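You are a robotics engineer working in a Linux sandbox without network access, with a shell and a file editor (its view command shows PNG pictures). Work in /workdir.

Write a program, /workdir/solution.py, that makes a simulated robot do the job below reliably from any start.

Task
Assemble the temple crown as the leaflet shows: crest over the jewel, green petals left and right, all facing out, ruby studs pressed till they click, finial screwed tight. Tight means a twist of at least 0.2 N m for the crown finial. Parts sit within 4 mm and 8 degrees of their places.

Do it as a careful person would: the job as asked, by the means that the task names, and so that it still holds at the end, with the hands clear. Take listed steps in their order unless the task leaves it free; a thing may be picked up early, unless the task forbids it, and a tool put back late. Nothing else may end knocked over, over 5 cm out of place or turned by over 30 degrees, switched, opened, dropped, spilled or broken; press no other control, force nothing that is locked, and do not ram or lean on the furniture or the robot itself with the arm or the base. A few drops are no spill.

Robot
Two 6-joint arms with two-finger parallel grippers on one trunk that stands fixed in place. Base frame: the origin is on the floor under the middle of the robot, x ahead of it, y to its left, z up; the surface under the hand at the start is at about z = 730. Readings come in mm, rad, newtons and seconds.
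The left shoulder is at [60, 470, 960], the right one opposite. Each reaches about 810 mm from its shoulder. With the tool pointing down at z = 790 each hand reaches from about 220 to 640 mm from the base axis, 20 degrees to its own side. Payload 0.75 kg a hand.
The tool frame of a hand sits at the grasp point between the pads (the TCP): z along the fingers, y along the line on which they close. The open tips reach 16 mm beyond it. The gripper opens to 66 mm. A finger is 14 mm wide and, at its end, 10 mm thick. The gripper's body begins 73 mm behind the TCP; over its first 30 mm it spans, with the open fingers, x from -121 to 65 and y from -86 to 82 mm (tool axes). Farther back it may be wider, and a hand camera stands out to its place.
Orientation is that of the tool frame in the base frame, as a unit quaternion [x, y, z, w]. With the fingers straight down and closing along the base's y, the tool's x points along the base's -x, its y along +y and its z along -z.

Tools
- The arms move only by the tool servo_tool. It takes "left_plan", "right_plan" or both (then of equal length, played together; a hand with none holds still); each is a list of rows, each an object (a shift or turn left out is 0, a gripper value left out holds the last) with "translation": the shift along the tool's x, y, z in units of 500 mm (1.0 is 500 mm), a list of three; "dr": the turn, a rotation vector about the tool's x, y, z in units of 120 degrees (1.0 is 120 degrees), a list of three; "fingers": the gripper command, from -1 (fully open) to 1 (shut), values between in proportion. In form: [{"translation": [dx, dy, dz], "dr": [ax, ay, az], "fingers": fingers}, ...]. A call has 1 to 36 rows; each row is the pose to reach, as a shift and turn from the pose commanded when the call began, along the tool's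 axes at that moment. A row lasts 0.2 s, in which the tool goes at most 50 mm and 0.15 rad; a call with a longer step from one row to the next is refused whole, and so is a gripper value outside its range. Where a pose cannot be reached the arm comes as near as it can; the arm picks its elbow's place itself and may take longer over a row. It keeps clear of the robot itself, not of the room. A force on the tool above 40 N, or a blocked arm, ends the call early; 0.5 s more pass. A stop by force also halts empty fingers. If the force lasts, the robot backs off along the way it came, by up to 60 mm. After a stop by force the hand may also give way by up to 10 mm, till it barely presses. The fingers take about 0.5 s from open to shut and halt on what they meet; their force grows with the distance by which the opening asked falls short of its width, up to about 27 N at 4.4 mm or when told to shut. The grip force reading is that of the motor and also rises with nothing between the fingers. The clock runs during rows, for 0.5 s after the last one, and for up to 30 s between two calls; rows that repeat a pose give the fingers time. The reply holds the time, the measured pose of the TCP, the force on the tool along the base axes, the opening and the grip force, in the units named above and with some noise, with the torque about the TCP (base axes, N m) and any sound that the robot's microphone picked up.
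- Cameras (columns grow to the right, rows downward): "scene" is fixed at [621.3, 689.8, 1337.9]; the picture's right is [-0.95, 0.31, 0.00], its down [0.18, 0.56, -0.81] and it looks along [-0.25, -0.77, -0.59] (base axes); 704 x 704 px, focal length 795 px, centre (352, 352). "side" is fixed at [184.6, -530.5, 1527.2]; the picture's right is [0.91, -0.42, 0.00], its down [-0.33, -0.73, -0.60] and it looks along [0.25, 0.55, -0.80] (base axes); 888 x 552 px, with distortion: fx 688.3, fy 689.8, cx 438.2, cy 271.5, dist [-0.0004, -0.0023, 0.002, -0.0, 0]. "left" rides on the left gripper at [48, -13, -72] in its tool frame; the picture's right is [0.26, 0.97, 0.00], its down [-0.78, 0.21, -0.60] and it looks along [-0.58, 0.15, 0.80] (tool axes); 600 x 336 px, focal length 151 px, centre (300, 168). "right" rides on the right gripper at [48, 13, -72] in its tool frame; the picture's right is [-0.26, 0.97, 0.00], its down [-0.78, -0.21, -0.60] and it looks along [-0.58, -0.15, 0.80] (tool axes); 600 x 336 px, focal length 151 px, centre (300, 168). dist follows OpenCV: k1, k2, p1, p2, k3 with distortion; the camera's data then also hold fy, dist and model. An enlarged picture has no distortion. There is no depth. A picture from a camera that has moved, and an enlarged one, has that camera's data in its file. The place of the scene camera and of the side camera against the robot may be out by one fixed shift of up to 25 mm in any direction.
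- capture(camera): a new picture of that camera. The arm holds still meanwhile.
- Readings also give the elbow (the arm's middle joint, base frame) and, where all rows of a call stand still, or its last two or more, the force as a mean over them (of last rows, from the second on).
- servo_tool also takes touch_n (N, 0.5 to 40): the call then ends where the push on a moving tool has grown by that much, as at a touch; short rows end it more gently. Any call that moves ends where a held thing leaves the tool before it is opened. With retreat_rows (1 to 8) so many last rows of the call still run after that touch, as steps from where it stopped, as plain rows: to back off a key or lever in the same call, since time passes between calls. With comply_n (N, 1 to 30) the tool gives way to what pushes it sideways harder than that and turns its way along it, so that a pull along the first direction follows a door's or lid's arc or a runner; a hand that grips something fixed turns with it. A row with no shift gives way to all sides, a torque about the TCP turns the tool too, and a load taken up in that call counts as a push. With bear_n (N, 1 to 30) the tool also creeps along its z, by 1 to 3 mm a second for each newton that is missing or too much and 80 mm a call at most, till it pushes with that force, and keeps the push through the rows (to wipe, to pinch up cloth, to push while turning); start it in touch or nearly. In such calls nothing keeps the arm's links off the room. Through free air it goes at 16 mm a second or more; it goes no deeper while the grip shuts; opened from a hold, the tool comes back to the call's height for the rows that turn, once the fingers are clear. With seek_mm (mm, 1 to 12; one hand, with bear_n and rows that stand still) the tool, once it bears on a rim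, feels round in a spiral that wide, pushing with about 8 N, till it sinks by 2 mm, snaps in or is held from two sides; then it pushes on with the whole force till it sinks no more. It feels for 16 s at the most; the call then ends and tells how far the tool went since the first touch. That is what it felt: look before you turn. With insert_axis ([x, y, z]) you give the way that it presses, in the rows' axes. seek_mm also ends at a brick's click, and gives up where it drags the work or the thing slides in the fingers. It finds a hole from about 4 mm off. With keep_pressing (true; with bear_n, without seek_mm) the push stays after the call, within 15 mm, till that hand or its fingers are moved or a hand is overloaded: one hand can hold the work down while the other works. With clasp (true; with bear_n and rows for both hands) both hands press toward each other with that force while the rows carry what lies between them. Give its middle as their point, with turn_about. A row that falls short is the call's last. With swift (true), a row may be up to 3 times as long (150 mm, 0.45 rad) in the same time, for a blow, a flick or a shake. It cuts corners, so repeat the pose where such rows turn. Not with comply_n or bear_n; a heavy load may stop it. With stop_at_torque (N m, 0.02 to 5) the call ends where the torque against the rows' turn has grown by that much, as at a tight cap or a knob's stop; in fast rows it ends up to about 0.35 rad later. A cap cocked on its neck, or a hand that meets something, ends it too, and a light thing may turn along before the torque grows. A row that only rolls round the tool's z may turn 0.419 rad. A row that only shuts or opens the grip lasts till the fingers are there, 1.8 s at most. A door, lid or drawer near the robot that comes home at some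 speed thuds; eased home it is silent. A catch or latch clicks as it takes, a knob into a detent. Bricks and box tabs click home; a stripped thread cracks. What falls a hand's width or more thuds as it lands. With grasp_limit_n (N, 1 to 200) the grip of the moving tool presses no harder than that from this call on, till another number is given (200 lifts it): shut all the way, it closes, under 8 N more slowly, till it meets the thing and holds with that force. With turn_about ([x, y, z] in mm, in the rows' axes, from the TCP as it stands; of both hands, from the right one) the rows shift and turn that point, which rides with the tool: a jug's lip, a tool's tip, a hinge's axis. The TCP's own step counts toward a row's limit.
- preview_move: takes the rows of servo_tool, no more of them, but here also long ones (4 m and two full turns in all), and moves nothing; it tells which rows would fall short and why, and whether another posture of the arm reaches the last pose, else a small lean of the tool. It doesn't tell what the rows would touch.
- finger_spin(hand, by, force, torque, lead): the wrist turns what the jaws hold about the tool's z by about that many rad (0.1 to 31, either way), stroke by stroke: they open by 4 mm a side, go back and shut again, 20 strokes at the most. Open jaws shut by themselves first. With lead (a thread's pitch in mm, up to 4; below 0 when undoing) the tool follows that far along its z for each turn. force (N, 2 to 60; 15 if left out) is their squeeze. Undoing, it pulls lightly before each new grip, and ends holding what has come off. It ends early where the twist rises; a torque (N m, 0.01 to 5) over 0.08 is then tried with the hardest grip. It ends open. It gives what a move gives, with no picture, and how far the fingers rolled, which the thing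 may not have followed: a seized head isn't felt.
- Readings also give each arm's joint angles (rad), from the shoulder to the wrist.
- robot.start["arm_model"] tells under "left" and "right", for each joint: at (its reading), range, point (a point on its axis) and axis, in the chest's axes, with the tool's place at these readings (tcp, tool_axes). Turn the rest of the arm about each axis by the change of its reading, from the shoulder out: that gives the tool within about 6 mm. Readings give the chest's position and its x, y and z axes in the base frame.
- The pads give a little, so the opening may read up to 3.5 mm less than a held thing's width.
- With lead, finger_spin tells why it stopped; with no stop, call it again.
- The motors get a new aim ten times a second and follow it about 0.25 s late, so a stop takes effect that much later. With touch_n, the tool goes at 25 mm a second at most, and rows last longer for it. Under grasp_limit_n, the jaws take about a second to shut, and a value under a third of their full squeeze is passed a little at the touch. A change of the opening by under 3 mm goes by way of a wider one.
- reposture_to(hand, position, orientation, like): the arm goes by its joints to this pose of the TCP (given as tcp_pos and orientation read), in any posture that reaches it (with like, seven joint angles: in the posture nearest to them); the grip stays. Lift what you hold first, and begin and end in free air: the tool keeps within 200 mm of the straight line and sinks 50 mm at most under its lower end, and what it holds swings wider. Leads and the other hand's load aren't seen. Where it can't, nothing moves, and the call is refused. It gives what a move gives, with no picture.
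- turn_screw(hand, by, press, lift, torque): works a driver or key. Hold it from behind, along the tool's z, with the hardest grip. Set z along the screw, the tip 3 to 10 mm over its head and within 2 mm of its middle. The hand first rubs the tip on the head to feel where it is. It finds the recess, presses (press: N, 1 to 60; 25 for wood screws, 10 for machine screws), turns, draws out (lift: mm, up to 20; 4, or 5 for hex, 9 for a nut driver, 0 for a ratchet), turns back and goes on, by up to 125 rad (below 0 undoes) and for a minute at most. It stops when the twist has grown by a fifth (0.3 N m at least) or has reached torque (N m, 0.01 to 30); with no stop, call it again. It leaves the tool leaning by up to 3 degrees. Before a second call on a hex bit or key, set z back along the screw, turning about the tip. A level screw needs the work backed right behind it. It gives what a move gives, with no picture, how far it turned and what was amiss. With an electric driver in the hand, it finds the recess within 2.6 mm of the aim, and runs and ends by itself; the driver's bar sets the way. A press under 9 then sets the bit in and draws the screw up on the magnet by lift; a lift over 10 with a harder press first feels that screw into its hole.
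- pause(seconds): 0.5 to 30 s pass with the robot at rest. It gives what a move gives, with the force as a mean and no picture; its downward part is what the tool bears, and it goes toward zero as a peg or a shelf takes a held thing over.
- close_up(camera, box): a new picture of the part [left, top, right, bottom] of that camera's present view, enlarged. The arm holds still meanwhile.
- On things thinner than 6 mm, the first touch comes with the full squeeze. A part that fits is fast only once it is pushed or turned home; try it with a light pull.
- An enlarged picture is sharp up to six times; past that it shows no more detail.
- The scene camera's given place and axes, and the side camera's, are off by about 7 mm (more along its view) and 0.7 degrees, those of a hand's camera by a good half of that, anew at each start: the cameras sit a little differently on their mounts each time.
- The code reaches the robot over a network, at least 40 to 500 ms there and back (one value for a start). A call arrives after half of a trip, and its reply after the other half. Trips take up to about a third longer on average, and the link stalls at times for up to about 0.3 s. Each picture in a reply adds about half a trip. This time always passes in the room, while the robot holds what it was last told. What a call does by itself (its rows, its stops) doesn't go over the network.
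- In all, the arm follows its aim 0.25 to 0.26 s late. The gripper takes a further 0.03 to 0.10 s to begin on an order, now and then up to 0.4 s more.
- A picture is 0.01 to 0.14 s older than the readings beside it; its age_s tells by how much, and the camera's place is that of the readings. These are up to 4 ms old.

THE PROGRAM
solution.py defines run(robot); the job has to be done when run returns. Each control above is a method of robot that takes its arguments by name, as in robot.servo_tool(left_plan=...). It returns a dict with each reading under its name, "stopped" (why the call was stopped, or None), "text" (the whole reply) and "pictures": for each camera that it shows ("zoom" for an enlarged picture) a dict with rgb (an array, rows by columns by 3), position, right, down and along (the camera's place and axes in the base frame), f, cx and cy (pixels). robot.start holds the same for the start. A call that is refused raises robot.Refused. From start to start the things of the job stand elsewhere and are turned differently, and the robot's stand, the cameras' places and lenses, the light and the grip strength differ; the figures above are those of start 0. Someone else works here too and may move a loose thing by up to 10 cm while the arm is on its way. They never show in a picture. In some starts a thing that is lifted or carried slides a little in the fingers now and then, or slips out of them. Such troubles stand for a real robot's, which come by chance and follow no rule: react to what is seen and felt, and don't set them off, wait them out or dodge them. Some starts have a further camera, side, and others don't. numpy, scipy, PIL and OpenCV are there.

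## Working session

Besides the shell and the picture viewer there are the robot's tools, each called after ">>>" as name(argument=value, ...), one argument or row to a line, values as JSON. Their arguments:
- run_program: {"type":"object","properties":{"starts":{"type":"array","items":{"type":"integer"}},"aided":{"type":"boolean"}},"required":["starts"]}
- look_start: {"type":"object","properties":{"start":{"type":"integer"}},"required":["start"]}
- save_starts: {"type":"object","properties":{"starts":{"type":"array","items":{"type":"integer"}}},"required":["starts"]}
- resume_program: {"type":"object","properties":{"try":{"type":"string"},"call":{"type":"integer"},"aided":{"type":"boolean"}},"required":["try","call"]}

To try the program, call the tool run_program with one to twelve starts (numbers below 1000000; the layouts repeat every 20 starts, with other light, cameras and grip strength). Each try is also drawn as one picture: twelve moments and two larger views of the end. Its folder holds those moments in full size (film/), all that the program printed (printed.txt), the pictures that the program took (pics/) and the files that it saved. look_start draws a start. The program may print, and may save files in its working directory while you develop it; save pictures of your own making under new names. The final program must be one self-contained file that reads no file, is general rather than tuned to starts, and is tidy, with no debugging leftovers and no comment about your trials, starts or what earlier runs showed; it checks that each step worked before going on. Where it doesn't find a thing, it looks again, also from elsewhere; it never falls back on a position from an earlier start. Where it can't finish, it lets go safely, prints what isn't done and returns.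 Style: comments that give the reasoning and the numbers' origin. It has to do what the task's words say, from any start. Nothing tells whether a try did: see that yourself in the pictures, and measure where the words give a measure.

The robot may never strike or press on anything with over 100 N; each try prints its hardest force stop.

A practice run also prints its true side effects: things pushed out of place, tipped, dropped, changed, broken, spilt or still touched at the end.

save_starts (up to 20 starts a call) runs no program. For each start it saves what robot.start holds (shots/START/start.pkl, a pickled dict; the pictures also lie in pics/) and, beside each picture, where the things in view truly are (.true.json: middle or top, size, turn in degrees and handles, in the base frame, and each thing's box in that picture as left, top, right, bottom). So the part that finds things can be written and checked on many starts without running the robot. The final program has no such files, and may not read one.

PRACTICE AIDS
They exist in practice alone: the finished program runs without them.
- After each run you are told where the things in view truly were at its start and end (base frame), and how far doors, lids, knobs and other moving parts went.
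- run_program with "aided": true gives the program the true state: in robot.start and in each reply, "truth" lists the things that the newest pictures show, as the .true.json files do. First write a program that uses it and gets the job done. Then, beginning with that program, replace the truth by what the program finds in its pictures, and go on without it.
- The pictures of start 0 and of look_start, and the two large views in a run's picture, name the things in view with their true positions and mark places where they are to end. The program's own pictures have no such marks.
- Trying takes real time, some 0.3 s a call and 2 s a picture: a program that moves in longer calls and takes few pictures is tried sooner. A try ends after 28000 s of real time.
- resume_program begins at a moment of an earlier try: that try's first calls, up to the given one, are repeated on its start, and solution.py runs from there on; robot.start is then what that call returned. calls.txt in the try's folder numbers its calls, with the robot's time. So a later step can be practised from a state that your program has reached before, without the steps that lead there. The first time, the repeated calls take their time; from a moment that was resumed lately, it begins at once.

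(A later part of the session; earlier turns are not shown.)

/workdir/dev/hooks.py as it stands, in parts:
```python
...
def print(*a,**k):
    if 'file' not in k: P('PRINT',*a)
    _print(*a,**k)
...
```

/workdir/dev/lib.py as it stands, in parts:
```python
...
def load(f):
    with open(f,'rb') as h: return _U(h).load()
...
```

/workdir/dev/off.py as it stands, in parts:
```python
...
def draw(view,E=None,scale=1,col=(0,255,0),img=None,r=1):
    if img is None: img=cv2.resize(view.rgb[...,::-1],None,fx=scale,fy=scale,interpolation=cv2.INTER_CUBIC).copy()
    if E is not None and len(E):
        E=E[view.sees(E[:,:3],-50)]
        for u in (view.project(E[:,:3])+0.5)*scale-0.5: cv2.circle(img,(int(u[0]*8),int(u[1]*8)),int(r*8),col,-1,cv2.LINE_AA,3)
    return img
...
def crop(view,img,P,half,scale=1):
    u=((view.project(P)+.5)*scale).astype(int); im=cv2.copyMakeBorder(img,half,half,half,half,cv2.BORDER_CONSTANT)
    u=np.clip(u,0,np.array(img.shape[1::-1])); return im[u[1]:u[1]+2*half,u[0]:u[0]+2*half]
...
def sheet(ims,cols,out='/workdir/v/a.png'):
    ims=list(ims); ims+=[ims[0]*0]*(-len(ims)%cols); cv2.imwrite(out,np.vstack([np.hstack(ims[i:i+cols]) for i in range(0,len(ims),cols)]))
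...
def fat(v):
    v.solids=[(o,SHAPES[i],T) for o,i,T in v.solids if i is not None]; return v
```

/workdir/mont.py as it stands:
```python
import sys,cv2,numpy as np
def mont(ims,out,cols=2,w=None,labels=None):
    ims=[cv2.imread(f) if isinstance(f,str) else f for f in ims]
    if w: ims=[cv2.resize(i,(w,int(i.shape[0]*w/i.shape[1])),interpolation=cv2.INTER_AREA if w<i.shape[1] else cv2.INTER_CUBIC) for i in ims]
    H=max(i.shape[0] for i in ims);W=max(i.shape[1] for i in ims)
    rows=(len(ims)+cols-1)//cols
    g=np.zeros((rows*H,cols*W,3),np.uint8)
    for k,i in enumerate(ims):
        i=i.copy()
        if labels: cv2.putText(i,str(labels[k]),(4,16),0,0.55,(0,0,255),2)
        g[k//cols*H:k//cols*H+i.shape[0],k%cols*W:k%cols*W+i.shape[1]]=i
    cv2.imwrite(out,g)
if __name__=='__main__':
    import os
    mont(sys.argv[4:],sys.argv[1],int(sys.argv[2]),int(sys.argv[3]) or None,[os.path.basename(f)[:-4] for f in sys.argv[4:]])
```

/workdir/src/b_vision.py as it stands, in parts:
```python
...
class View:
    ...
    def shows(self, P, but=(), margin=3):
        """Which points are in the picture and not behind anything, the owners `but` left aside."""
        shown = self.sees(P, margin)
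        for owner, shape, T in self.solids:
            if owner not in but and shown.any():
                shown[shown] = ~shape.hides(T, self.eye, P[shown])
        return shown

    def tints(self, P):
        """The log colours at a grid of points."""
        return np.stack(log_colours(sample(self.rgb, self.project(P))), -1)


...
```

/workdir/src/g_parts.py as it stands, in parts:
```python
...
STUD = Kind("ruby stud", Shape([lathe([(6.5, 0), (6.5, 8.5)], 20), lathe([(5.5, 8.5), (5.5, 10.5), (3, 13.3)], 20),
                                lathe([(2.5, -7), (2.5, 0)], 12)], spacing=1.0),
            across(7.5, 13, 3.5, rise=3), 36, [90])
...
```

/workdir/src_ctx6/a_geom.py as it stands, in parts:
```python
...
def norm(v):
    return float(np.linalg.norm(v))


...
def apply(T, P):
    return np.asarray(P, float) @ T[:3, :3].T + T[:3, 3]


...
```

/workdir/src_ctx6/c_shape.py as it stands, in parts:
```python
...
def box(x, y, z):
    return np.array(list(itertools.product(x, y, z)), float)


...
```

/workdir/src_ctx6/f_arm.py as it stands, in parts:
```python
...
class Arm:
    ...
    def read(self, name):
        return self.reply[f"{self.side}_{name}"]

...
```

```bash
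cd /workdir && cat src/b_vision.py
```

```text
# ---------------------------------------------------------------------------------------------
# Pictures and the fitting of outlines to them
# ---------------------------------------------------------------------------------------------

class View:
    """A picture with the pose T of its camera (x right, y down, z along the view)."""

    def __init__(self, picture, T=None):
        self.rgb = np.asarray(picture["rgb"])
        self.solids = []  # (owner, shape, pose) of all that may stand in the way of sight
        u, _, vt = np.linalg.svd(np.array([picture[k] for k in ("right", "down", "along")]).T)
        self.told = pose(picture["position"], u @ vt)
        self.T = self.told if T is None else T
        self.f = picture["f"]
        self.c = np.array([picture["cx"], picture["cy"]]) - 0.5  # pixel centres are whole numbers
        self.size = np.array(self.rgb.shape[1::-1])

    @property
    def eye(self):
        return self.T[:3, 3]

    def at(self, T):
        other = copy.copy(self)
        other.T = T
        return other

    def local(self, P):
        return (np.asarray(P, float) - self.eye) @ self.T[:3, :3]

    def project(self, P):
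        d = self.local(P)
        return d[..., :2] / np.maximum(d[..., 2:], 1e-3) * self.f + self.c

    def ray(self, u):
        u = (np.asarray(u, float) - self.c) / self.f
        return np.concatenate([u, np.ones_like(u[..., :1])], -1) @ self.T[:3, :3].T

    def on_level(self, u, z):
        d = self.ray(u)
        return self.eye + d * (z - self.eye[2]) / np.minimum(d[..., 2:], -1e-6)

    def sees(self, P, margin=3):
        u = self.project(P)
        return (self.local(P)[..., 2] > 10) & np.all((u > margin) & (u < self.size - 1 - margin), -1)

    def shows(self, P, but=(), margin=3):
        """Which points are in the picture and not behind anything, the owners `but` left aside."""
        shown = self.sees(P, margin)
        for owner, shape, T in self.solids:
            if owner not in but and shown.any():
                shown[shown] = ~shape.hides(T, self.eye, P[shown])
        return shown

    def tints(self, P):
        """The log colours at a grid of points."""
        return np.stack(log_colours(sample(self.rgb, self.project(P))), -1)


def sample(image, u):
    u = u.astype(np.float32)
    return cv2.remap(image, u[..., 0], u[..., 1], cv2.INTER_LINEAR, borderMode=cv2.BORDER_REPLICATE)


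def log_colours(rgb):
    """log(red / green) and log(blue / green), which shade leaves alone; +8 calms the dark noise."""
    r, g, b = np.moveaxis(np.log(np.asarray(rgb, np.float32) + 8), -1, 0)
    return r - g, b - g


def ramp(v, low, high):
    return np.clip((v - low) / (high - low), 0, 1)


def purple(rgb):
    """1 on the mat (log colours about 0.4 and 0.7), 0 on wood, gold and white."""
    r, b = log_colours(rgb)
    return ramp(np.minimum(b, 2 * r + 0.1), 0.15, 0.4)


# An outline is an array with a row for each point: place (3), direction of the edge (3), outward
# direction (3), and the kind of edge.
ON_MAT, ANY = 0, 1


def rows(P, along, out, kind):
    P = np.asarray(P, float)
    return np.c_[P, np.broadcast_to(along, P.shape), np.broadcast_to(out, P.shape), np.full(len(P), kind)]


def line(a, b, n, out, kind):
    a, b = np.asarray(a, float), np.asarray(b, float)
    return rows(a + (b - a) * (np.arange(n)[:, None] + 0.5) / n, unit(b - a), out, kind)


def circle(centre, radius, n, kind):
    a = np.arange(n) * 2 * np.pi / n
    out = np.c_[np.cos(a), np.sin(a), 0 * a]
    return rows(centre + radius * out, np.cross(Z, out), out, kind)


def placed(T, E):
    R = T[:3, :3].T
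    return np.c_[apply(T, E[:, :3]), E[:, 3:6] @ R, E[:, 6:9] @ R, E[:, 9]]


def edge_normals(view, E):
    u = view.project(E[:, :3])
    t = unit(view.project(E[:, :3] + 0.05 * E[:, 3:6]) - u)
    n = np.c_[t[:, 1], -t[:, 0]]
    outward = ((view.project(E[:, :3] + 0.05 * E[:, 6:9]) - u) * n).sum(1)
    return u, n * np.where(outward < 0, -1, 1)[:, None]


def find_edges(view, E, reach):
    """Searches across each outline point for its edge: pixel, normal, and whether one was found."""
    u, n = edge_normals(view, E)
    s = np.arange(-reach - 3, reach + 3.01, 0.5)
    image = view.rgb.astype(np.float32)
    across = u[:, None] + s[:, None] * n[:, None]
    along = np.c_[-n[:, 1], n[:, 0]][:, None]
    profile = sum(sample(image, across + k * along) for k in (-1, 0, 1)) / 3
    fall = np.zeros_like(profile)
    fall[:, 1:-1] = profile[:, :-2] - profile[:, 2:]
    mat = purple(profile)
    meets_mat = np.zeros_like(mat)
    meets_mat[:, 4:-4] = mat[:, 8:] * (1 - mat[:, :-8]) * (profile[:, :-8, 0] > profile[:, 8:, 0])
    on_mat = E[:, 9:] == ON_MAT
    strength = np.where(on_mat, fall[..., 1], np.sqrt((fall ** 2).mean(-1)))
    peak = np.zeros_like(strength)
    middle = strength[:, 6:-6]
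    peak[:, 6:-6] = np.maximum(middle, 0) * (middle >= strength[:, 5:-7]) * (middle > strength[:, 7:-5])
    peak *= ~on_mat | (meets_mat > 0.4)
    i = (np.sqrt(peak) * np.exp(-0.5 * (s / reach) ** 2)).argmax(1).clip(1, len(s) - 2)
    k = np.arange(len(u))
    a, b, c = (strength[k, i + j] for j in (-1, 0, 1))
    offset = s[i] + 0.5 * np.clip(0.5 * (a - c) / np.minimum(a - 2 * b + c, -1e-6), -0.5, 0.5)
    return u + n * offset[:, None], n, peak[k, i] > 6  # the grain gives steps of up to 6 levels


class Fit:
    """Pose T of a thing, its information (outer axes), and how many outline points agree."""

    def __init__(self, T, information, hits, sought):
        self.T, self.information, self.hits, self.sought = T, information, hits, sought
        self.share = hits / max(sought, 1)


def fit_outline(views, outline, T, reaches, prior, owners=()):
    """Moves the pose T until outline(eye in the thing's frame) lies on the pictures' edges.

    reaches: how far each round searches, in pixels.  prior: information that holds T where it is.
    owners: the things that the outline belongs to."""
    start, information, hits, sought = T, prior, 0, 0
    for reach in reaches:
        found, sought = [], 0
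        for view in views:
            model = outline(apply(inv(T), view.eye))
            E = placed(T, model)
            seen = view.shows(E[:, :3], owners)
            if seen.any():
                u, n, ok = find_edges(view, E[seen], reach)
                found.append((view, model[seen][ok, :3], u[ok], n[ok]))
                sought += seen.sum()
        if sum(len(f[1]) for f in found) < 6:
            return Fit(T, prior, 0, sought)
        for scale in (reach / 2, reach / 3, reach / 4, reach / 4):
            J, r = [], []
            for view, points, u, n in found:
                P = apply(T, points)
                d = view.local(P)
                slope = np.c_[n, -(n * d[:, :2]).sum(1) / d[:, 2]] * view.f / d[:, 2:] @ view.T[:3, :3].T
                J.append(np.c_[slope, np.cross(P - T[:3, 3], slope)])
                r.append(((u - view.project(P)) * n).sum(1))
            J, r = np.vstack(J), np.concatenate(r)
            weight = 1 / (1 + (r / max(scale, 0.4)) ** 2) / max(scale, 1) ** 2
            information = J.T @ (J * weight[:, None]) + prior
            step = np.linalg.solve(information, J.T @ (r * weight) - prior @ gap(start, T))
            T = pose(T[:3, 3] + step[:3], rot(step[3:]) @ T[:3, :3])
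        hits = int((np.abs(r) < max(1.0, reach / 3)).sum())
    return Fit(T, information, hits, sought)


class Edges:
    """The edges in some views of the region about a point, for trying many poses that lie `step` mm apart."""

    def __init__(self, views, at, step, owners=()):
        self.views, self.step, self.owners, self.fields = views, step, owners, []
        for view in views:
            distance = norm(at - view.eye)
            scale = min(1.0, 2 * distance / (step * view.f))  # a step comes to two pixels
            image = cv2.resize(view.rgb, None, fx=scale, fy=scale, interpolation=cv2.INTER_AREA).astype(np.float32)
            gx, gy = (cv2.Sobel(image, -1, i, 1 - i) / 8 for i in (1, 0))
            # Doubling an edge's angle makes it the same whichever side is the lighter one.
            field = np.dstack([(gx * gx - gy * gy).mean(-1), 2 * (gx * gy).mean(-1)])
            field /= (gx * gx + gy * gy).mean(-1, keepdims=True) + 9
            pixels = (np.dstack(np.mgrid[:len(image), :image.shape[1]][::-1]) + 0.5) / scale - 0.5
            shown = view.shows(view.eye + distance * unit(view.ray(pixels)).reshape(-1, 3), owners, 1 / scale)
            field = np.dstack([cv2.GaussianBlur(field, (0, 0), 0.8), np.ones(image.shape[:2])])
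            self.fields.append((scale, (field * shown.reshape(*image.shape[:2], 1)).astype(np.float32)))

    def scores(self, outline, poses):
        """How well the outline runs along edges at each pose: 0 by chance, about 0.5 where it is."""
        total = np.zeros((len(poses), 2))
        for view, (scale, field) in zip(self.views, self.fields):
            eyes = inv(poses)[:, :3] @ np.r_[view.eye, 1]
            # Poses that are seen from nearly the same side share one outline.
            groups = np.unique((unit(eyes) / 0.15).round(), axis=0, return_inverse=True)[1].ravel()
            for these in (np.flatnonzero(groups == group) for group in range(groups.max() + 1)):
                E = outline(eyes[these].mean(0))
                E = E[::len(E) // 90 + 1]
                R, p = np.swapaxes(poses[these, :3, :3], 1, 2), poses[these, None, :3, 3]
                u = view.project(E[:, :3] @ R + p)
                x, y = np.moveaxis(unit(view.project((E[:, :3] + 0.05 * E[:, 3:6]) @ R + p) - u), -1, 0)
                c, s, shown = np.moveaxis(sample(field, (u + 0.5) * scale - 0.5), -1, 0)
                total[these] += np.c_[((y * y - x * x) * c - 2 * x * y * s).sum(1), shown.sum(1)]
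        return total[:, 0] / (total[:, 1] + 20)  # a few points that agree prove little

    def locate(self, outline, poses, prior, tries=2, handicap=0.0):
        """The best fit from the most promising of these poses; prior(T) gives the information for each."""
        scores, fits = self.scores(outline, poses) - handicap, []
        for _ in range(tries):
            T = poses[scores.argmax()]
            fit = fit_outline(self.views, outline, T, (10, 7, 5, 3, 2), prior(T), self.owners)
            fits.append(verdict(self.views, outline, fit.T, self.owners))
            scores[np.linalg.norm(gap(T, poses) * [1, 1, 1, 20, 20, 20], axis=1) < 1.5 * self.step] = -np.inf
        return max(fits, key=lambda fit: fit.hits / (fit.sought + 20))


def verdict(views, outline, T, owners=()):
    """How well the views bear out the pose T.  The cameras disagree by a mm or two, which is several
    pixels, so each view may shift the outline that far."""
    fits = [fit_outline([view], outline, T, (9, 5, 3, 2), belief(1.5, 1), owners) for view in views]
    return Fit(T, None, sum(fit.hits for fit in fits), sum(fit.sought for fit in fits))


def belief(mm, degrees):
    """Information for a pose that is known to so many mm and degrees (one value or three each)."""
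    return np.diag(1 / np.r_[np.ones(3) * mm, np.ones(3) * np.asarray(degrees) * DEG] ** 2)


def belief_for(T, information, frame):
    """Information for the pose T, from one that is given in the axes and about the origin of a frame."""
    back = frame[:3, :3].T
    lever = np.cross(np.eye(3), frame[:3, 3] - T[:3, 3]).T
    M = np.block([[back, back @ lever], [np.zeros((3, 3)), back]])
    return M.T @ information @ M
```

```bash
cd /workdir && cat src/c_shape.py src/d_tray.py; cat ed.py; cat dev/off.py | head -80
```

```text
# ---------------------------------------------------------------------------------------------
# Shapes: unions of convex pieces, which give outlines, hide things and stand in the way
# ---------------------------------------------------------------------------------------------

def box(x, y, z):
    return np.array(list(itertools.product(x, y, z)), float)


def plate(profile, thickness=4.0):
    """Corners of a flat piece across x, from (half width, z) pairs."""
    return np.vstack([box((-thickness / 2, thickness / 2), (-w, w), [z]) for w, z in profile])


def lathe(profile, sides=40):
    """Corners of a piece that is round about z, from (radius, z) pairs."""
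    return np.vstack([r * heading(np.arange(sides) * 2 * np.pi / sides) + z * Z for r, z in profile])


def depth_outside(planes, P):
    """How far points are outside a convex piece (a little less off its edges); below 0 inside."""
    return (P @ planes[:, :3].T + planes[:, 3]).max(-1)


def passage(planes, start, way):
    """Where the lines start + t * way enter and leave a convex piece; they miss it unless in this order."""
    speed = way @ planes[:, :3].T
    speed = np.where(np.abs(speed) < 1e-9, 1e-9, speed)
    t = -(start @ planes[:, :3].T + planes[:, 3]) / speed
    return np.where(speed < 0, t, -np.inf).max(-1), np.where(speed > 0, t, np.inf).min(-1)


def crosses(planes, eye, P):
    """Which sight lines from the eye to the points go through a convex piece."""
    enters, leaves = passage(planes, eye, P - eye)
    return np.maximum(enters, 0) < np.minimum(leaves, 1)


def scatter(triangles, spacing):
    """Points all over these triangles."""
    points = []
    for corners in triangles:
        n = int(np.ptp(corners, axis=0).max() / spacing) + 1
        points.append(np.array([(i, j, n - i - j) for i in range(n + 1) for j in range(n + 1 - i)]) @ corners / n)
    return np.vstack(points)


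class Shape:
    """pieces: corner points of each convex piece.  marks: outline rows of holes and slots in faces
    that look along +z, or along -z where they lie at the very bottom.  spacing: of the outline's
    points.  blur: how far beyond its model the real thing may hide something."""

    def __init__(self, pieces, marks=np.zeros((0, 10)), spacing=2.0, blur=0.5):
        self.pieces, self.planes, self.marks, self.blur = pieces, [], marks, blur
        edges, faces, owners, surface = [], [], [], []
        for index, corners in enumerate(pieces):
            hull = ConvexHull(corners)
            self.planes.append(np.unique(hull.equations.round(4), axis=0))
            for i, k in itertools.product(range(len(hull.simplices)), range(3)):
                j = hull.neighbors[i, k]
                a, b = corners[np.delete(hull.simplices[i], k)]
                n1, n2 = hull.equations[[i, j], :3]
                if i < j and n1 @ n2 < 0.9999:
                    count = int(norm(b - a) / spacing) + 1
                    edges.append(line(a, b, count, unit(n1 + n2), ANY))
                    faces += [(n1, n2)] * count
                    owners += [index] * count
            surface.append(scatter(corners[hull.simplices], 2 * spacing))
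        edges, faces, owners = np.vstack(edges), np.array(faces), np.array(owners)
        # An edge that runs along or into another piece isn't one of the whole.
        free = np.all([(owners == i) | (depth_outside(planes, edges[:, :3]) > 0.2)
                       for i, planes in enumerate(self.planes)], 0)
        self.edges, self.faces, self.owners = edges[free], faces[free], owners[free]
        self.sharp = (self.faces[:, 0] * self.faces[:, 1]).sum(1) < np.cos(35 * DEG)
        points = np.vstack(pieces + surface)
        self.points = points[np.unique((points / (2 * spacing)).round(), axis=0, return_index=True)[1]]
        self.low, self.high = points.min(0), points.max(0)
        self.middle = (self.low + self.high) / 2
        self.radius = np.linalg.norm(points - self.middle, axis=1).max()

    def outline(self, eye):
        """The contour, the sharp edges and the marks that show from there."""
        facing = np.einsum("nij,nj->ni", self.faces, eye - self.edges[:, :3]) > 0
        shown = (facing[:, 0] != facing[:, 1]) | (facing[:, 0] & self.sharp)
        up = np.where(self.marks[:, 2] > self.low[2], 1, -1)
        marks = self.marks[up * unit(eye - self.marks[:, :3])[:, 2] > 0.15]
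        E, owners = np.vstack([self.edges[shown], marks]), np.r_[self.owners[shown], [-1] * len(marks)]
        for i, planes in enumerate(self.planes if len(self.planes) > 1 else ()):
            seen = (owners == i) | ~crosses(planes + [0, 0, 0, 0.1], eye, E[:, :3])
            E, owners = E[seen], owners[seen]
        return E

    def hides(self, T, eye, P):
        """Which points the shape at the pose T hides from the eye."""
        back = inv(T)
        eye, P = apply(back, eye), apply(back, P)
        way, middle = unit(P - eye), self.middle - eye
        near = np.flatnonzero(middle @ middle - (way @ middle) ** 2 < (self.radius + self.blur) ** 2)
        hidden = np.zeros(len(P), bool)
        for planes in self.planes if len(near) else ():
            # Stopping 3 mm short leaves the points in sight that merely lie on the shape.
            hidden[near] |= crosses(planes - [0, 0, 0, self.blur], eye, P[near] - 3 * way[near])
        return hidden

    def distance(self, P):
        """How far the nearest of these points (in the shape's frame) is from it; 40 mm at most."""
        P = P[np.linalg.norm(P - self.middle, axis=1) < self.radius + 40]
        return min(depth_outside(planes, P).min(initial=40.0) for planes in self.planes)
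# ---------------------------------------------------------------------------------------------
# The tray.  All measures come from outlines fitted to many pictures.
# ---------------------------------------------------------------------------------------------

TRAY = "tray"  # as the owner of its racks
BASE_RADIUS, BASE_TOP, SLOT_RADIUS = 62.0, 36.0, 52.0
SPINDLE_RADIUS, SPINDLE_TOP = 3.0, 171.0
MAT = (-119.0, 239.0, -363.6, 363.6)  # x from, x to, y from, y to
TABLE = -15.0                         # the table's level under the mat
MAT_HEIGHT = 730.0 - TABLE            # over the floor
# Racks: middle x, y, half length along x, along y, height.
RACKS = np.array([[-50, -220, 12, 95, 20], [20, -220, 12, 95, 20], [100, -160, 12, 25, 20],
                  [175, -275, 15, 30, 40], [130, 0, 11, 70, 12], [180, 0, 11, 70, 12]], float)
SLAB = Shape([box((MAT[0] - 6, MAT[1] + 6), (MAT[2] - 6, MAT[3] + 6), (TABLE, 0))], spacing=100, blur=0)
RACK_SHAPES = [Shape([box((x - hx, x + hx), (y - hy, y + hy), (0, height))], spacing=20, blur=0)
               for x, y, hx, hy, height in RACKS]


def rack_edges():
    """The racks' edges, each with the normals of its two faces."""
    E, faces = [], []
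    for x, y, hx, hy, height in RACKS:
        half = np.array([hx, hy, (height - 1) / 2])  # the lowest mm is lost in the mat's shadow
        middle = np.array([x, y, height - half[2]])
        for k, a, b in itertools.product(range(3), (-1, 1), (-1, 1)):
            along, n1, n2 = np.eye(3)[k], a * np.eye(3)[k - 1], b * np.eye(3)[k - 2]
            centre, reach = middle + (n1 + n2) * half, along * (half - 1)
            count = int(half[k] / 3.5) + 1
            E.append(line(centre - reach, centre + reach, count, n1 + n2, ON_MAT))
            faces += [(n1, n2)] * count
    return np.vstack(E), np.array(faces)


def flat_edges():
    """The mat's border, and the mouths of the eight slots (17 x 7 mm)."""
    x0, x1, y0, y1 = MAT
    corners = np.array([[x0, y0, -0.8], [x1, y0, -0.8], [x1, y1, -0.8], [x0, y1, -0.8]])
    border = [line(a, b, int(norm(b - a) / 14), np.cross(Z, unit(b - a)), ON_MAT)
              for a, b in zip(corners, np.roll(corners, -1, 0))]
    mouth = np.vstack([line([3.5 * s, -7, 0], [3.5 * s, 7, 0], 6, s * X, ANY) for s in (-1, 1)]
                      + [line([-2, 8.5 * s, 0], [2, 8.5 * s, 0], 3, s * Y, ANY) for s in (-1, 1)])
    return np.vstack(border), np.vstack([placed(slot(a), mouth) for a in range(0, 360, 45)])


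def slot(degrees):
    """Pose of a leaf that sits in this slot of the base; a leaf shows its face along its own -x."""
    return pose(SLOT_RADIUS * heading(degrees * DEG) + BASE_TOP * Z, rz(degrees * DEG + np.pi))


RACK_EDGES, RACK_FACES = rack_edges()
MAT_BORDER, SLOT_MOUTHS = flat_edges()
BASE_RIM = circle((BASE_TOP - 0.35) * Z, BASE_RADIUS, 90, ON_MAT)


def tray_outline(eye, bare_base=False):
    """What of the tray stands out against the mat; the slots count only while they are empty."""
    facing = np.einsum("nij,nj->ni", RACK_FACES, eye - RACK_EDGES[:, :3]) > 0
    E = [RACK_EDGES[facing[:, 0] != facing[:, 1]], MAT_BORDER]
    if bare_base:
        E += [BASE_RIM[((eye - BASE_RIM[:, :3]) * BASE_RIM[:, 6:9]).sum(1) < -10], SLOT_MOUTHS]
    return np.vstack(E)


def contrast(view, mat, E, cameras):
    """For each camera pose, how many outline points have the mat outside and none inside."""
    u, n = edge_normals(view, E)
    depth = view.local(E[:, :3])[:, 2:]
    score = 0
    for side in (1, -1):
        P = view.eye + view.ray(u + 2.5 * side * n) * depth
        d = (P - cameras[:, None, :3, 3]) @ cameras[:, :3, :3]
        score = score + side * sample(mat, d[..., :2] / np.maximum(d[..., 2:], 1) * view.f + view.c).sum(1)
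    return score


def fit_tray(view, reaches, bare_base=False, prior=belief(30, 10)):
    """The view with its camera where the tray shows it to be, and the fit."""
    fit = fit_outline([view], lambda eye: tray_outline(eye, bare_base), np.eye(4), reaches, prior, [TRAY])
    return view.at(inv(fit.T) @ view.T), fit


def search_tray(view, cameras, bare_base):
    """Like fit_tray, starting from the most promising of many camera poses."""
    E = tray_outline(view.eye)
    E = E[view.shows(E[:, :3], [TRAY], -30)][::2]
    if not len(E):
        return fit_tray(view, [2])
    mat = cv2.GaussianBlur(purple(view.rgb), (0, 0), 1.5)
    score = np.concatenate([contrast(view, mat, E, cameras[i:i + 2000]) for i in range(0, len(cameras), 2000)])
    tries = []
    for _ in range(4):
        best = cameras[score.argmax()]
        tries.append(fit_tray(view.at(best), [7, 6, 5, 4, 3, 2], bare_base))
        aim = np.linalg.norm(cameras[:, :3, 3] + 300 * cameras[:, :3, 2] - best[:3, 3] - 300 * best[:3, 2], axis=1)
        score[aim < 15] = -np.inf
    return max(tries, key=lambda t: t[1].hits)


def find_tray(view):
    """A fixed camera's view in the tray frame; the tray is sought all over the arms' reach."""
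    nominal = pose([370, -20, MAT_HEIGHT])
    best = None
    for yaw in np.arange(-20, 21, 5) * DEG:
        start = view.at(inv(nominal @ pose(R=rz(yaw))) @ view.told)
        cameras = np.array([shifted(start.T, [x, y, 0]) for x in range(-150, 151, 5) for y in range(-200, 201, 5)])
        found = search_tray(start, cameras, True)
        if best is None or found[1].hits > best[1].hits:
            best = found
    return best


def sub(f,a,b,n=1):
    f='/workdir/'+f; s=open(f).read(); assert a in s,(f,a); open(f,'w').write(s.replace(a,b) if n==0 else s.replace(a,b,n))
def between(f,a,b,new):
    """replaces from the start of a up to (not including) b; b=None: to the end"""
    f='/workdir/'+f; s=open(f).read(); i=s.index(a); j=len(s) if b is None else s.index(b,i+1); open(f,'w').write(s[:i]+new+s[j:])
# offline environment: all sources + dev lib
import glob,os
os.environ.setdefault('OMP_NUM_THREADS','1')
for _f in sorted(glob.glob('/workdir/src/[a-z]_*.py')): exec(compile(open(_f).read(),_f,'exec'))
exec(open('/workdir/dev/lib.py').read().replace("LOG=open('log.txt','w')","LOG=sys.stdout"))
sys.path.insert(0,'/workdir')
from mont import mont
def draw(view,E=None,scale=1,col=(0,255,0),img=None,r=1):
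    if img is None: img=cv2.resize(view.rgb[...,::-1],None,fx=scale,fy=scale,interpolation=cv2.INTER_CUBIC).copy()
    if E is not None and len(E):
        E=E[view.sees(E[:,:3],-50)]
        for u in (view.project(E[:,:3])+0.5)*scale-0.5: cv2.circle(img,(int(u[0]*8),int(u[1]*8)),int(r*8),col,-1,cv2.LINE_AA,3)
    return img
def ol(shape,T,view): return placed(T,shape.outline(apply(inv(T),view.eye)))
def crop(view,img,P,half,scale=1):
    u=((view.project(P)+.5)*scale).astype(int); im=cv2.copyMakeBorder(img,half,half,half,half,cv2.BORDER_CONSTANT)
    u=np.clip(u,0,np.array(img.shape[1::-1])); return im[u[1]:u[1]+2*half,u[0]:u[0]+2*half]
def rectify(view,P,half=(35,35),k=10,normal=None):
    """picture resampled on the vertical plane through P; grid every 5 mm"""
    n=unit((view.eye-P)*[1,1,0]) if normal is None else normal; e=np.cross(Z,n)
    a,b=np.meshgrid(np.arange(-half[0],half[0],1/k),np.arange(half[1],-half[1],-1/k))
    Q=P+a[...,None]*e+b[...,None]*Z
    im=sample(view.rgb,view.project(Q))[...,::-1].copy()
    for x in range(-half[0]//5*5,half[0],5): cv2.line(im,(int((x+half[0])*k),0),(int((x+half[0])*k),8 if x%10 else 16),(0,255,255))
    return im
def trace(run):
    out=[]
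    with open(f'/workdir/runs/{run}/trace.pkl','rb') as h:
        while True:
            try: out.append(pickle.load(h))
            except EOFError: return out
def plot(series,size=(1700,150),lim=None,labels=()):
    """series: list of panels; each a list of (y array, colour)"""
    ims=[]
    for k,panel in enumerate(series):
        im=np.full((size[1],size[0],3),255,np.uint8); lo=min(np.min(y) for y,c in panel); hi=max(np.max(y) for y,c in panel)
        if lim: lo,hi=lim[k] if isinstance(lim,list) else lim
        f=lambda v:(size[1]-5-(v-lo)/(hi-lo+1e-9)*(size[1]-10))
        for g in range(int(lo//5*5),int(hi)+1,5): cv2.line(im,(0,int(f(g))),(size[0],int(f(g))),(120,)*3 if g==0 else (225,)*3)
        for y,c in panel:
            pts=np.c_[np.linspace(5,size[0]-5,len(y)),f(np.asarray(y))].astype(np.int32); cv2.polylines(im,[pts],False,c,1,cv2.LINE_AA)
            for p in pts: cv2.circle(im,tuple(map(int,p)),2,c,-1)
        cv2.putText(im,f'{labels[k] if labels else k} {lo:.0f}..{hi:.0f}',(5,14),0,0.5,(0,0,0)); cv2.rectangle(im,(0,0),(size[0]-1,size[1]-1),(0,0,0)); ims.append(im)
    cv2.imwrite('/workdir/v/a.png',np.vstack(ims))
KINDS={k.name:k for k in (BASE,RED_PETAL,GREEN_PETAL,CREST,HALO,WIDE_TIER,ROUND_TIER,RING,SMALL_TIER,STUD,FINIAL)}
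def overlay(f,size=450,zoom=1.25,fit=True,all=False,kind=None,prior=None):
    v=load(f) if isinstance(f,str) else f; name,T=v.things[0]; sh=(kind or KINDS[name]).shape; v.solids=[]
    if fit:
        ft=fit_outline([v],sh.outline,T,(8,5,3,2),belief(2,2) if prior is None else prior); T=ft.T
    m=apply(T,sh.middle); k=size/2/(sh.radius*zoom*v.f/norm(m-v.eye))
    img=draw(v,ol(sh,T,v),k,r=1.2)
    if all:
        for n,TT in v.things[1:]: img=draw(v,ol(KINDS[n].shape,TT,v),k,(255,255,0),img,1)
    im=crop(v,img,m,size//2,k).copy(); cv2.putText(im,(os.path.basename(f)[:9] if isinstance(f,str) else '')+(f' {ft.share:.2f}' if fit else ''),(3,14),0,0.5,(0,0,255)); return im
def sheet(ims,cols,out='/workdir/v/a.png'):
    ims=list(ims); ims+=[ims[0]*0]*(-len(ims)%cols); cv2.imwrite(out,np.vstack([np.hstack(ims[i:i+cols]) for i in range(0,len(ims),cols)]))
def refine(make,x0,views,step=0.6,rounds=3,prior=None):
    """coordinate search of shape parameters; views: [(view,T)]"""
    views=[list(v) for v in views]; x=np.array(x0,float)
    def score(x,keep=False):
        sh=make(x); tot=0;n=0
        for p in views:
            v,T=p; f=fit_outline([v],sh.outline,T,(4,3,2) if keep else (2,),belief(2,2) if prior is None else prior)
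            if keep: p[1]=f.T
            E=ol(sh,f.T,v); E=E[v.shows(E[:,:3],['me'])]; u,nn,ok=find_edges(v,E,3); r=((u-v.project(E[:,:3]))*nn).sum(1)
            tot+=(ok*np.exp(-r**2/2/0.8**2)).mean()
        return tot/len(views)
    for r in range(rounds):
        best=score(x,True); best=score(x)
        for i in range(len(x)):
            for s in (1,-1):
                moved=False
                while True:
                    y=x.copy(); y[i]+=s*step; sc=score(y)
                    if sc>best+1e-4: best,x,moved=sc,y,True
                    else: break
                if moved: break
        print(np.round(x,2).tolist(),round(best,3)); step*=0.55
    return x,views
def with_fingers(f):
```

```bash
cd /workdir && cp -r src src_ctx8 && sed -n 80,120p dev/off.py; cat > t40.py <<'E'
exec(open('/workdir/dev/off.py').read())
ims=[]
for run in ('020_start10','020_start8','020_start5'):
    fs=sorted(glob.glob(f'/workdir/runs/{run}/p*_rubystud.pkl'))[:16]
    for f in fs[:8]:
        views,things=load(f)
        T=things[0][1]
        v=views[0]
        m=apply(T,STUD.shape.middle); k=100/(STUD.shape.radius*1.5*v.f/norm(m-v.eye))
        img=draw(v,None,k)
        ims.append(crop(v,img,m,100,k))
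sheet(ims,8)
E
rm -f v/a.png; python3 t40.py
```

```text
def with_fingers(f):
    v=load(f); fi=[T for o,_,T in v.solids if o in('left','right')]; so=[]
    for side in('left','right'):
        Ts=[T for o,_,T in v.solids if o==side]; so+=[(side,sh,T) for sh,T in zip([FINGERS[1],FINGERS[-1],HAND_BODY,LINK,LINK],Ts)]
    v.solids=so+[(o,KINDS[o].shape,T) for o,_,T in v.solids if o in KINDS and norm(T[:3,3]-v.things[0][1][:3,3])>0.01]
    return v
SHAPES=[FINGERS[1],FINGERS[-1],HAND_BODY,LINK]+RACK_SHAPES+[k.shape for k in (BASE,RED_PETAL,GREEN_PETAL,CREST,HALO,WIDE_TIER,ROUND_TIER,RING,SMALL_TIER,STUD,FINIAL)]+[SLAB]
def fat(v):
    v.solids=[(o,SHAPES[i],T) for o,i,T in v.solids if i is not None]; return v
```

View /workdir/v/a.png

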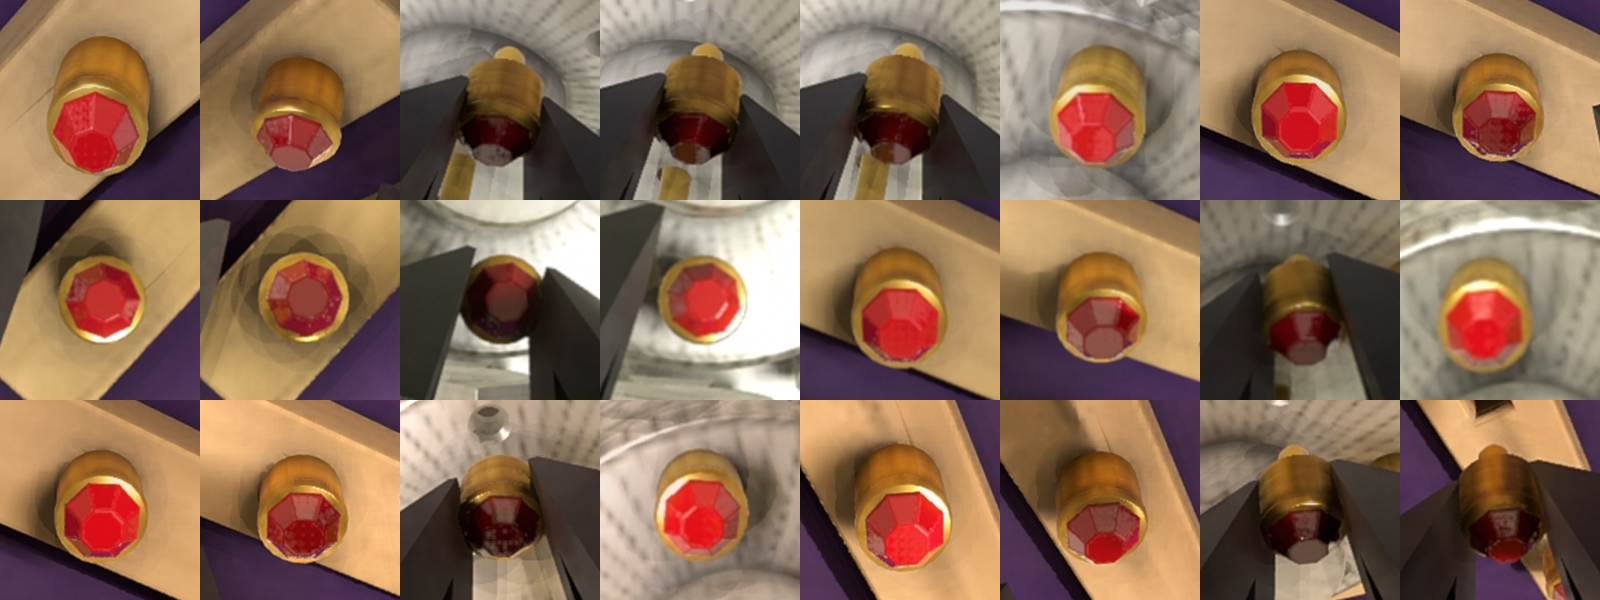

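```bash
cd /workdir && cat > t41.py <<'E'
exec(open('/workdir/dev/off.py').read())
RUBY=box((-2,0,2),(-2,0,2),[11])
out={}
for f in sorted(glob.glob('/workdir/runs/020_*/p*_rubystud.pkl')):
    views,things=load(f); T=things[0][1]
    where='rack' if abs(T[2,3]-12)<0.5 else 'tier' if abs(T[2,3]-74)<0.5 else None
    if where is None: continue
    for k,v in enumerate(views):
        v=fat(v); v.solids=[s for s in v.solids if norm(s[2][:3,3]-T[:3,3])>0.01]
        P=apply(T,RUBY); sh=v.shows(P)
        if sh.sum()>=4: out.setdefault((where,min(k,1)),[]).append((round(float(np.median(v.tints(P[None])[0,sh,0])),2),f[14:]))
        P=apply(T,RUBY+[0,16,0]); sh=v.shows(P)
        if sh.sum()>=4: out.setdefault((where+' beside',min(k,1)),[]).append((round(float(np.median(v.tints(P[None])[0,sh,0])),2),f[14:]))
for k,v in out.items():
    a=np.array([x for x,_ in v]); print(k,len(a),np.percentile(a,[0,2,10,50,90,98,100]).round(2).tolist(),sorted(v)[:3] if 'beside' not in k[0] else '')
E
python3 t41.py
```

```text
('rack', 0) 60 [0.49, 0.51, 0.61, 1.1, 1.96, 2.14, 2.32] [(0.49, '020_start14/p0532_rubystud.pkl'), (0.51, '020_start10/p0610_rubystud.pkl'), (0.52, '020_start8/p0474_rubystud.pkl')]
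('rack beside', 0) 47 [0.16, 0.17, 0.19, 0.31, 0.41, 0.43, 0.44] 
('tier beside', 0) 31 [-0.02, -0.02, 0.0, 0.04, 0.09, 0.12, 0.12] 
('tier beside', 1) 38 [-0.04, -0.04, 0.0, 0.17, 0.38, 0.43, 0.44] 
('tier', 1) 6 [1.0, 1.0, 1.0, 1.1, 1.19, 1.21, 1.21] [(1.0, '020_start10/p0683_rubystud.pkl'), (1.01, '020_start14/p0524_rubystud.pkl'), (1.07, '020_start1/p0607_rubystud.pkl')]
('tier', 0) 18 [0.74, 0.81, 1.14, 1.54, 1.84, 1.97, 2.03] [(0.74, '020_start14/p0694_rubystud.pkl'), (0.94, '020_start5/p0701_rubystud.pkl'), (1.22, '020_start14/p0631_rubystud.pkl')]
```

```bash
cd /workdir && sed -i 's/RUBY=box((-2,0,2),(-2,0,2),\[11\])/RUBY=box((-3,-1,1,3),(-3,-1,1,3),[10.5])/; s/np.median(v.tints(P\[None\])\[0,sh,0\])/np.percentile(v.tints(P[None])[0,sh,0],70)/g' t41.py && python3 t41.py
```

```text
('rack', 0) 60 [0.63, 0.68, 0.78, 1.23, 1.97, 2.28, 2.35] [(0.63, '020_start0/p0516_rubystud.pkl'), (0.67, '020_start1/p0533_rubystud.pkl'), (0.7, '020_start0/p0463_rubystud.pkl')]
('rack beside', 0) 54 [0.17, 0.17, 0.2, 0.33, 0.43, 0.45, 0.51] 
('tier', 0) 31 [0.78, 0.82, 0.9, 1.26, 1.72, 2.0, 2.27] [(0.78, '020_start14/p0694_rubystud.pkl'), (0.84, '020_start10/p0683_rubystud.pkl'), (0.88, '020_start1/p0607_rubystud.pkl')]
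('tier beside', 0) 31 [-0.01, -0.01, 0.0, 0.04, 0.1, 0.12, 0.13] 
('tier beside', 1) 38 [-0.04, -0.03, 0.01, 0.19, 0.38, 0.45, 0.45] 
('tier', 1) 27 [0.92, 0.93, 1.02, 1.13, 1.57, 1.91, 1.95] [(0.92, '020_start14/p0570_rubystud.pkl'), (0.94, '020_start10/p0603_rubystud.pkl'), (1.01, '020_start10/p0563_rubystud.pkl')]
```

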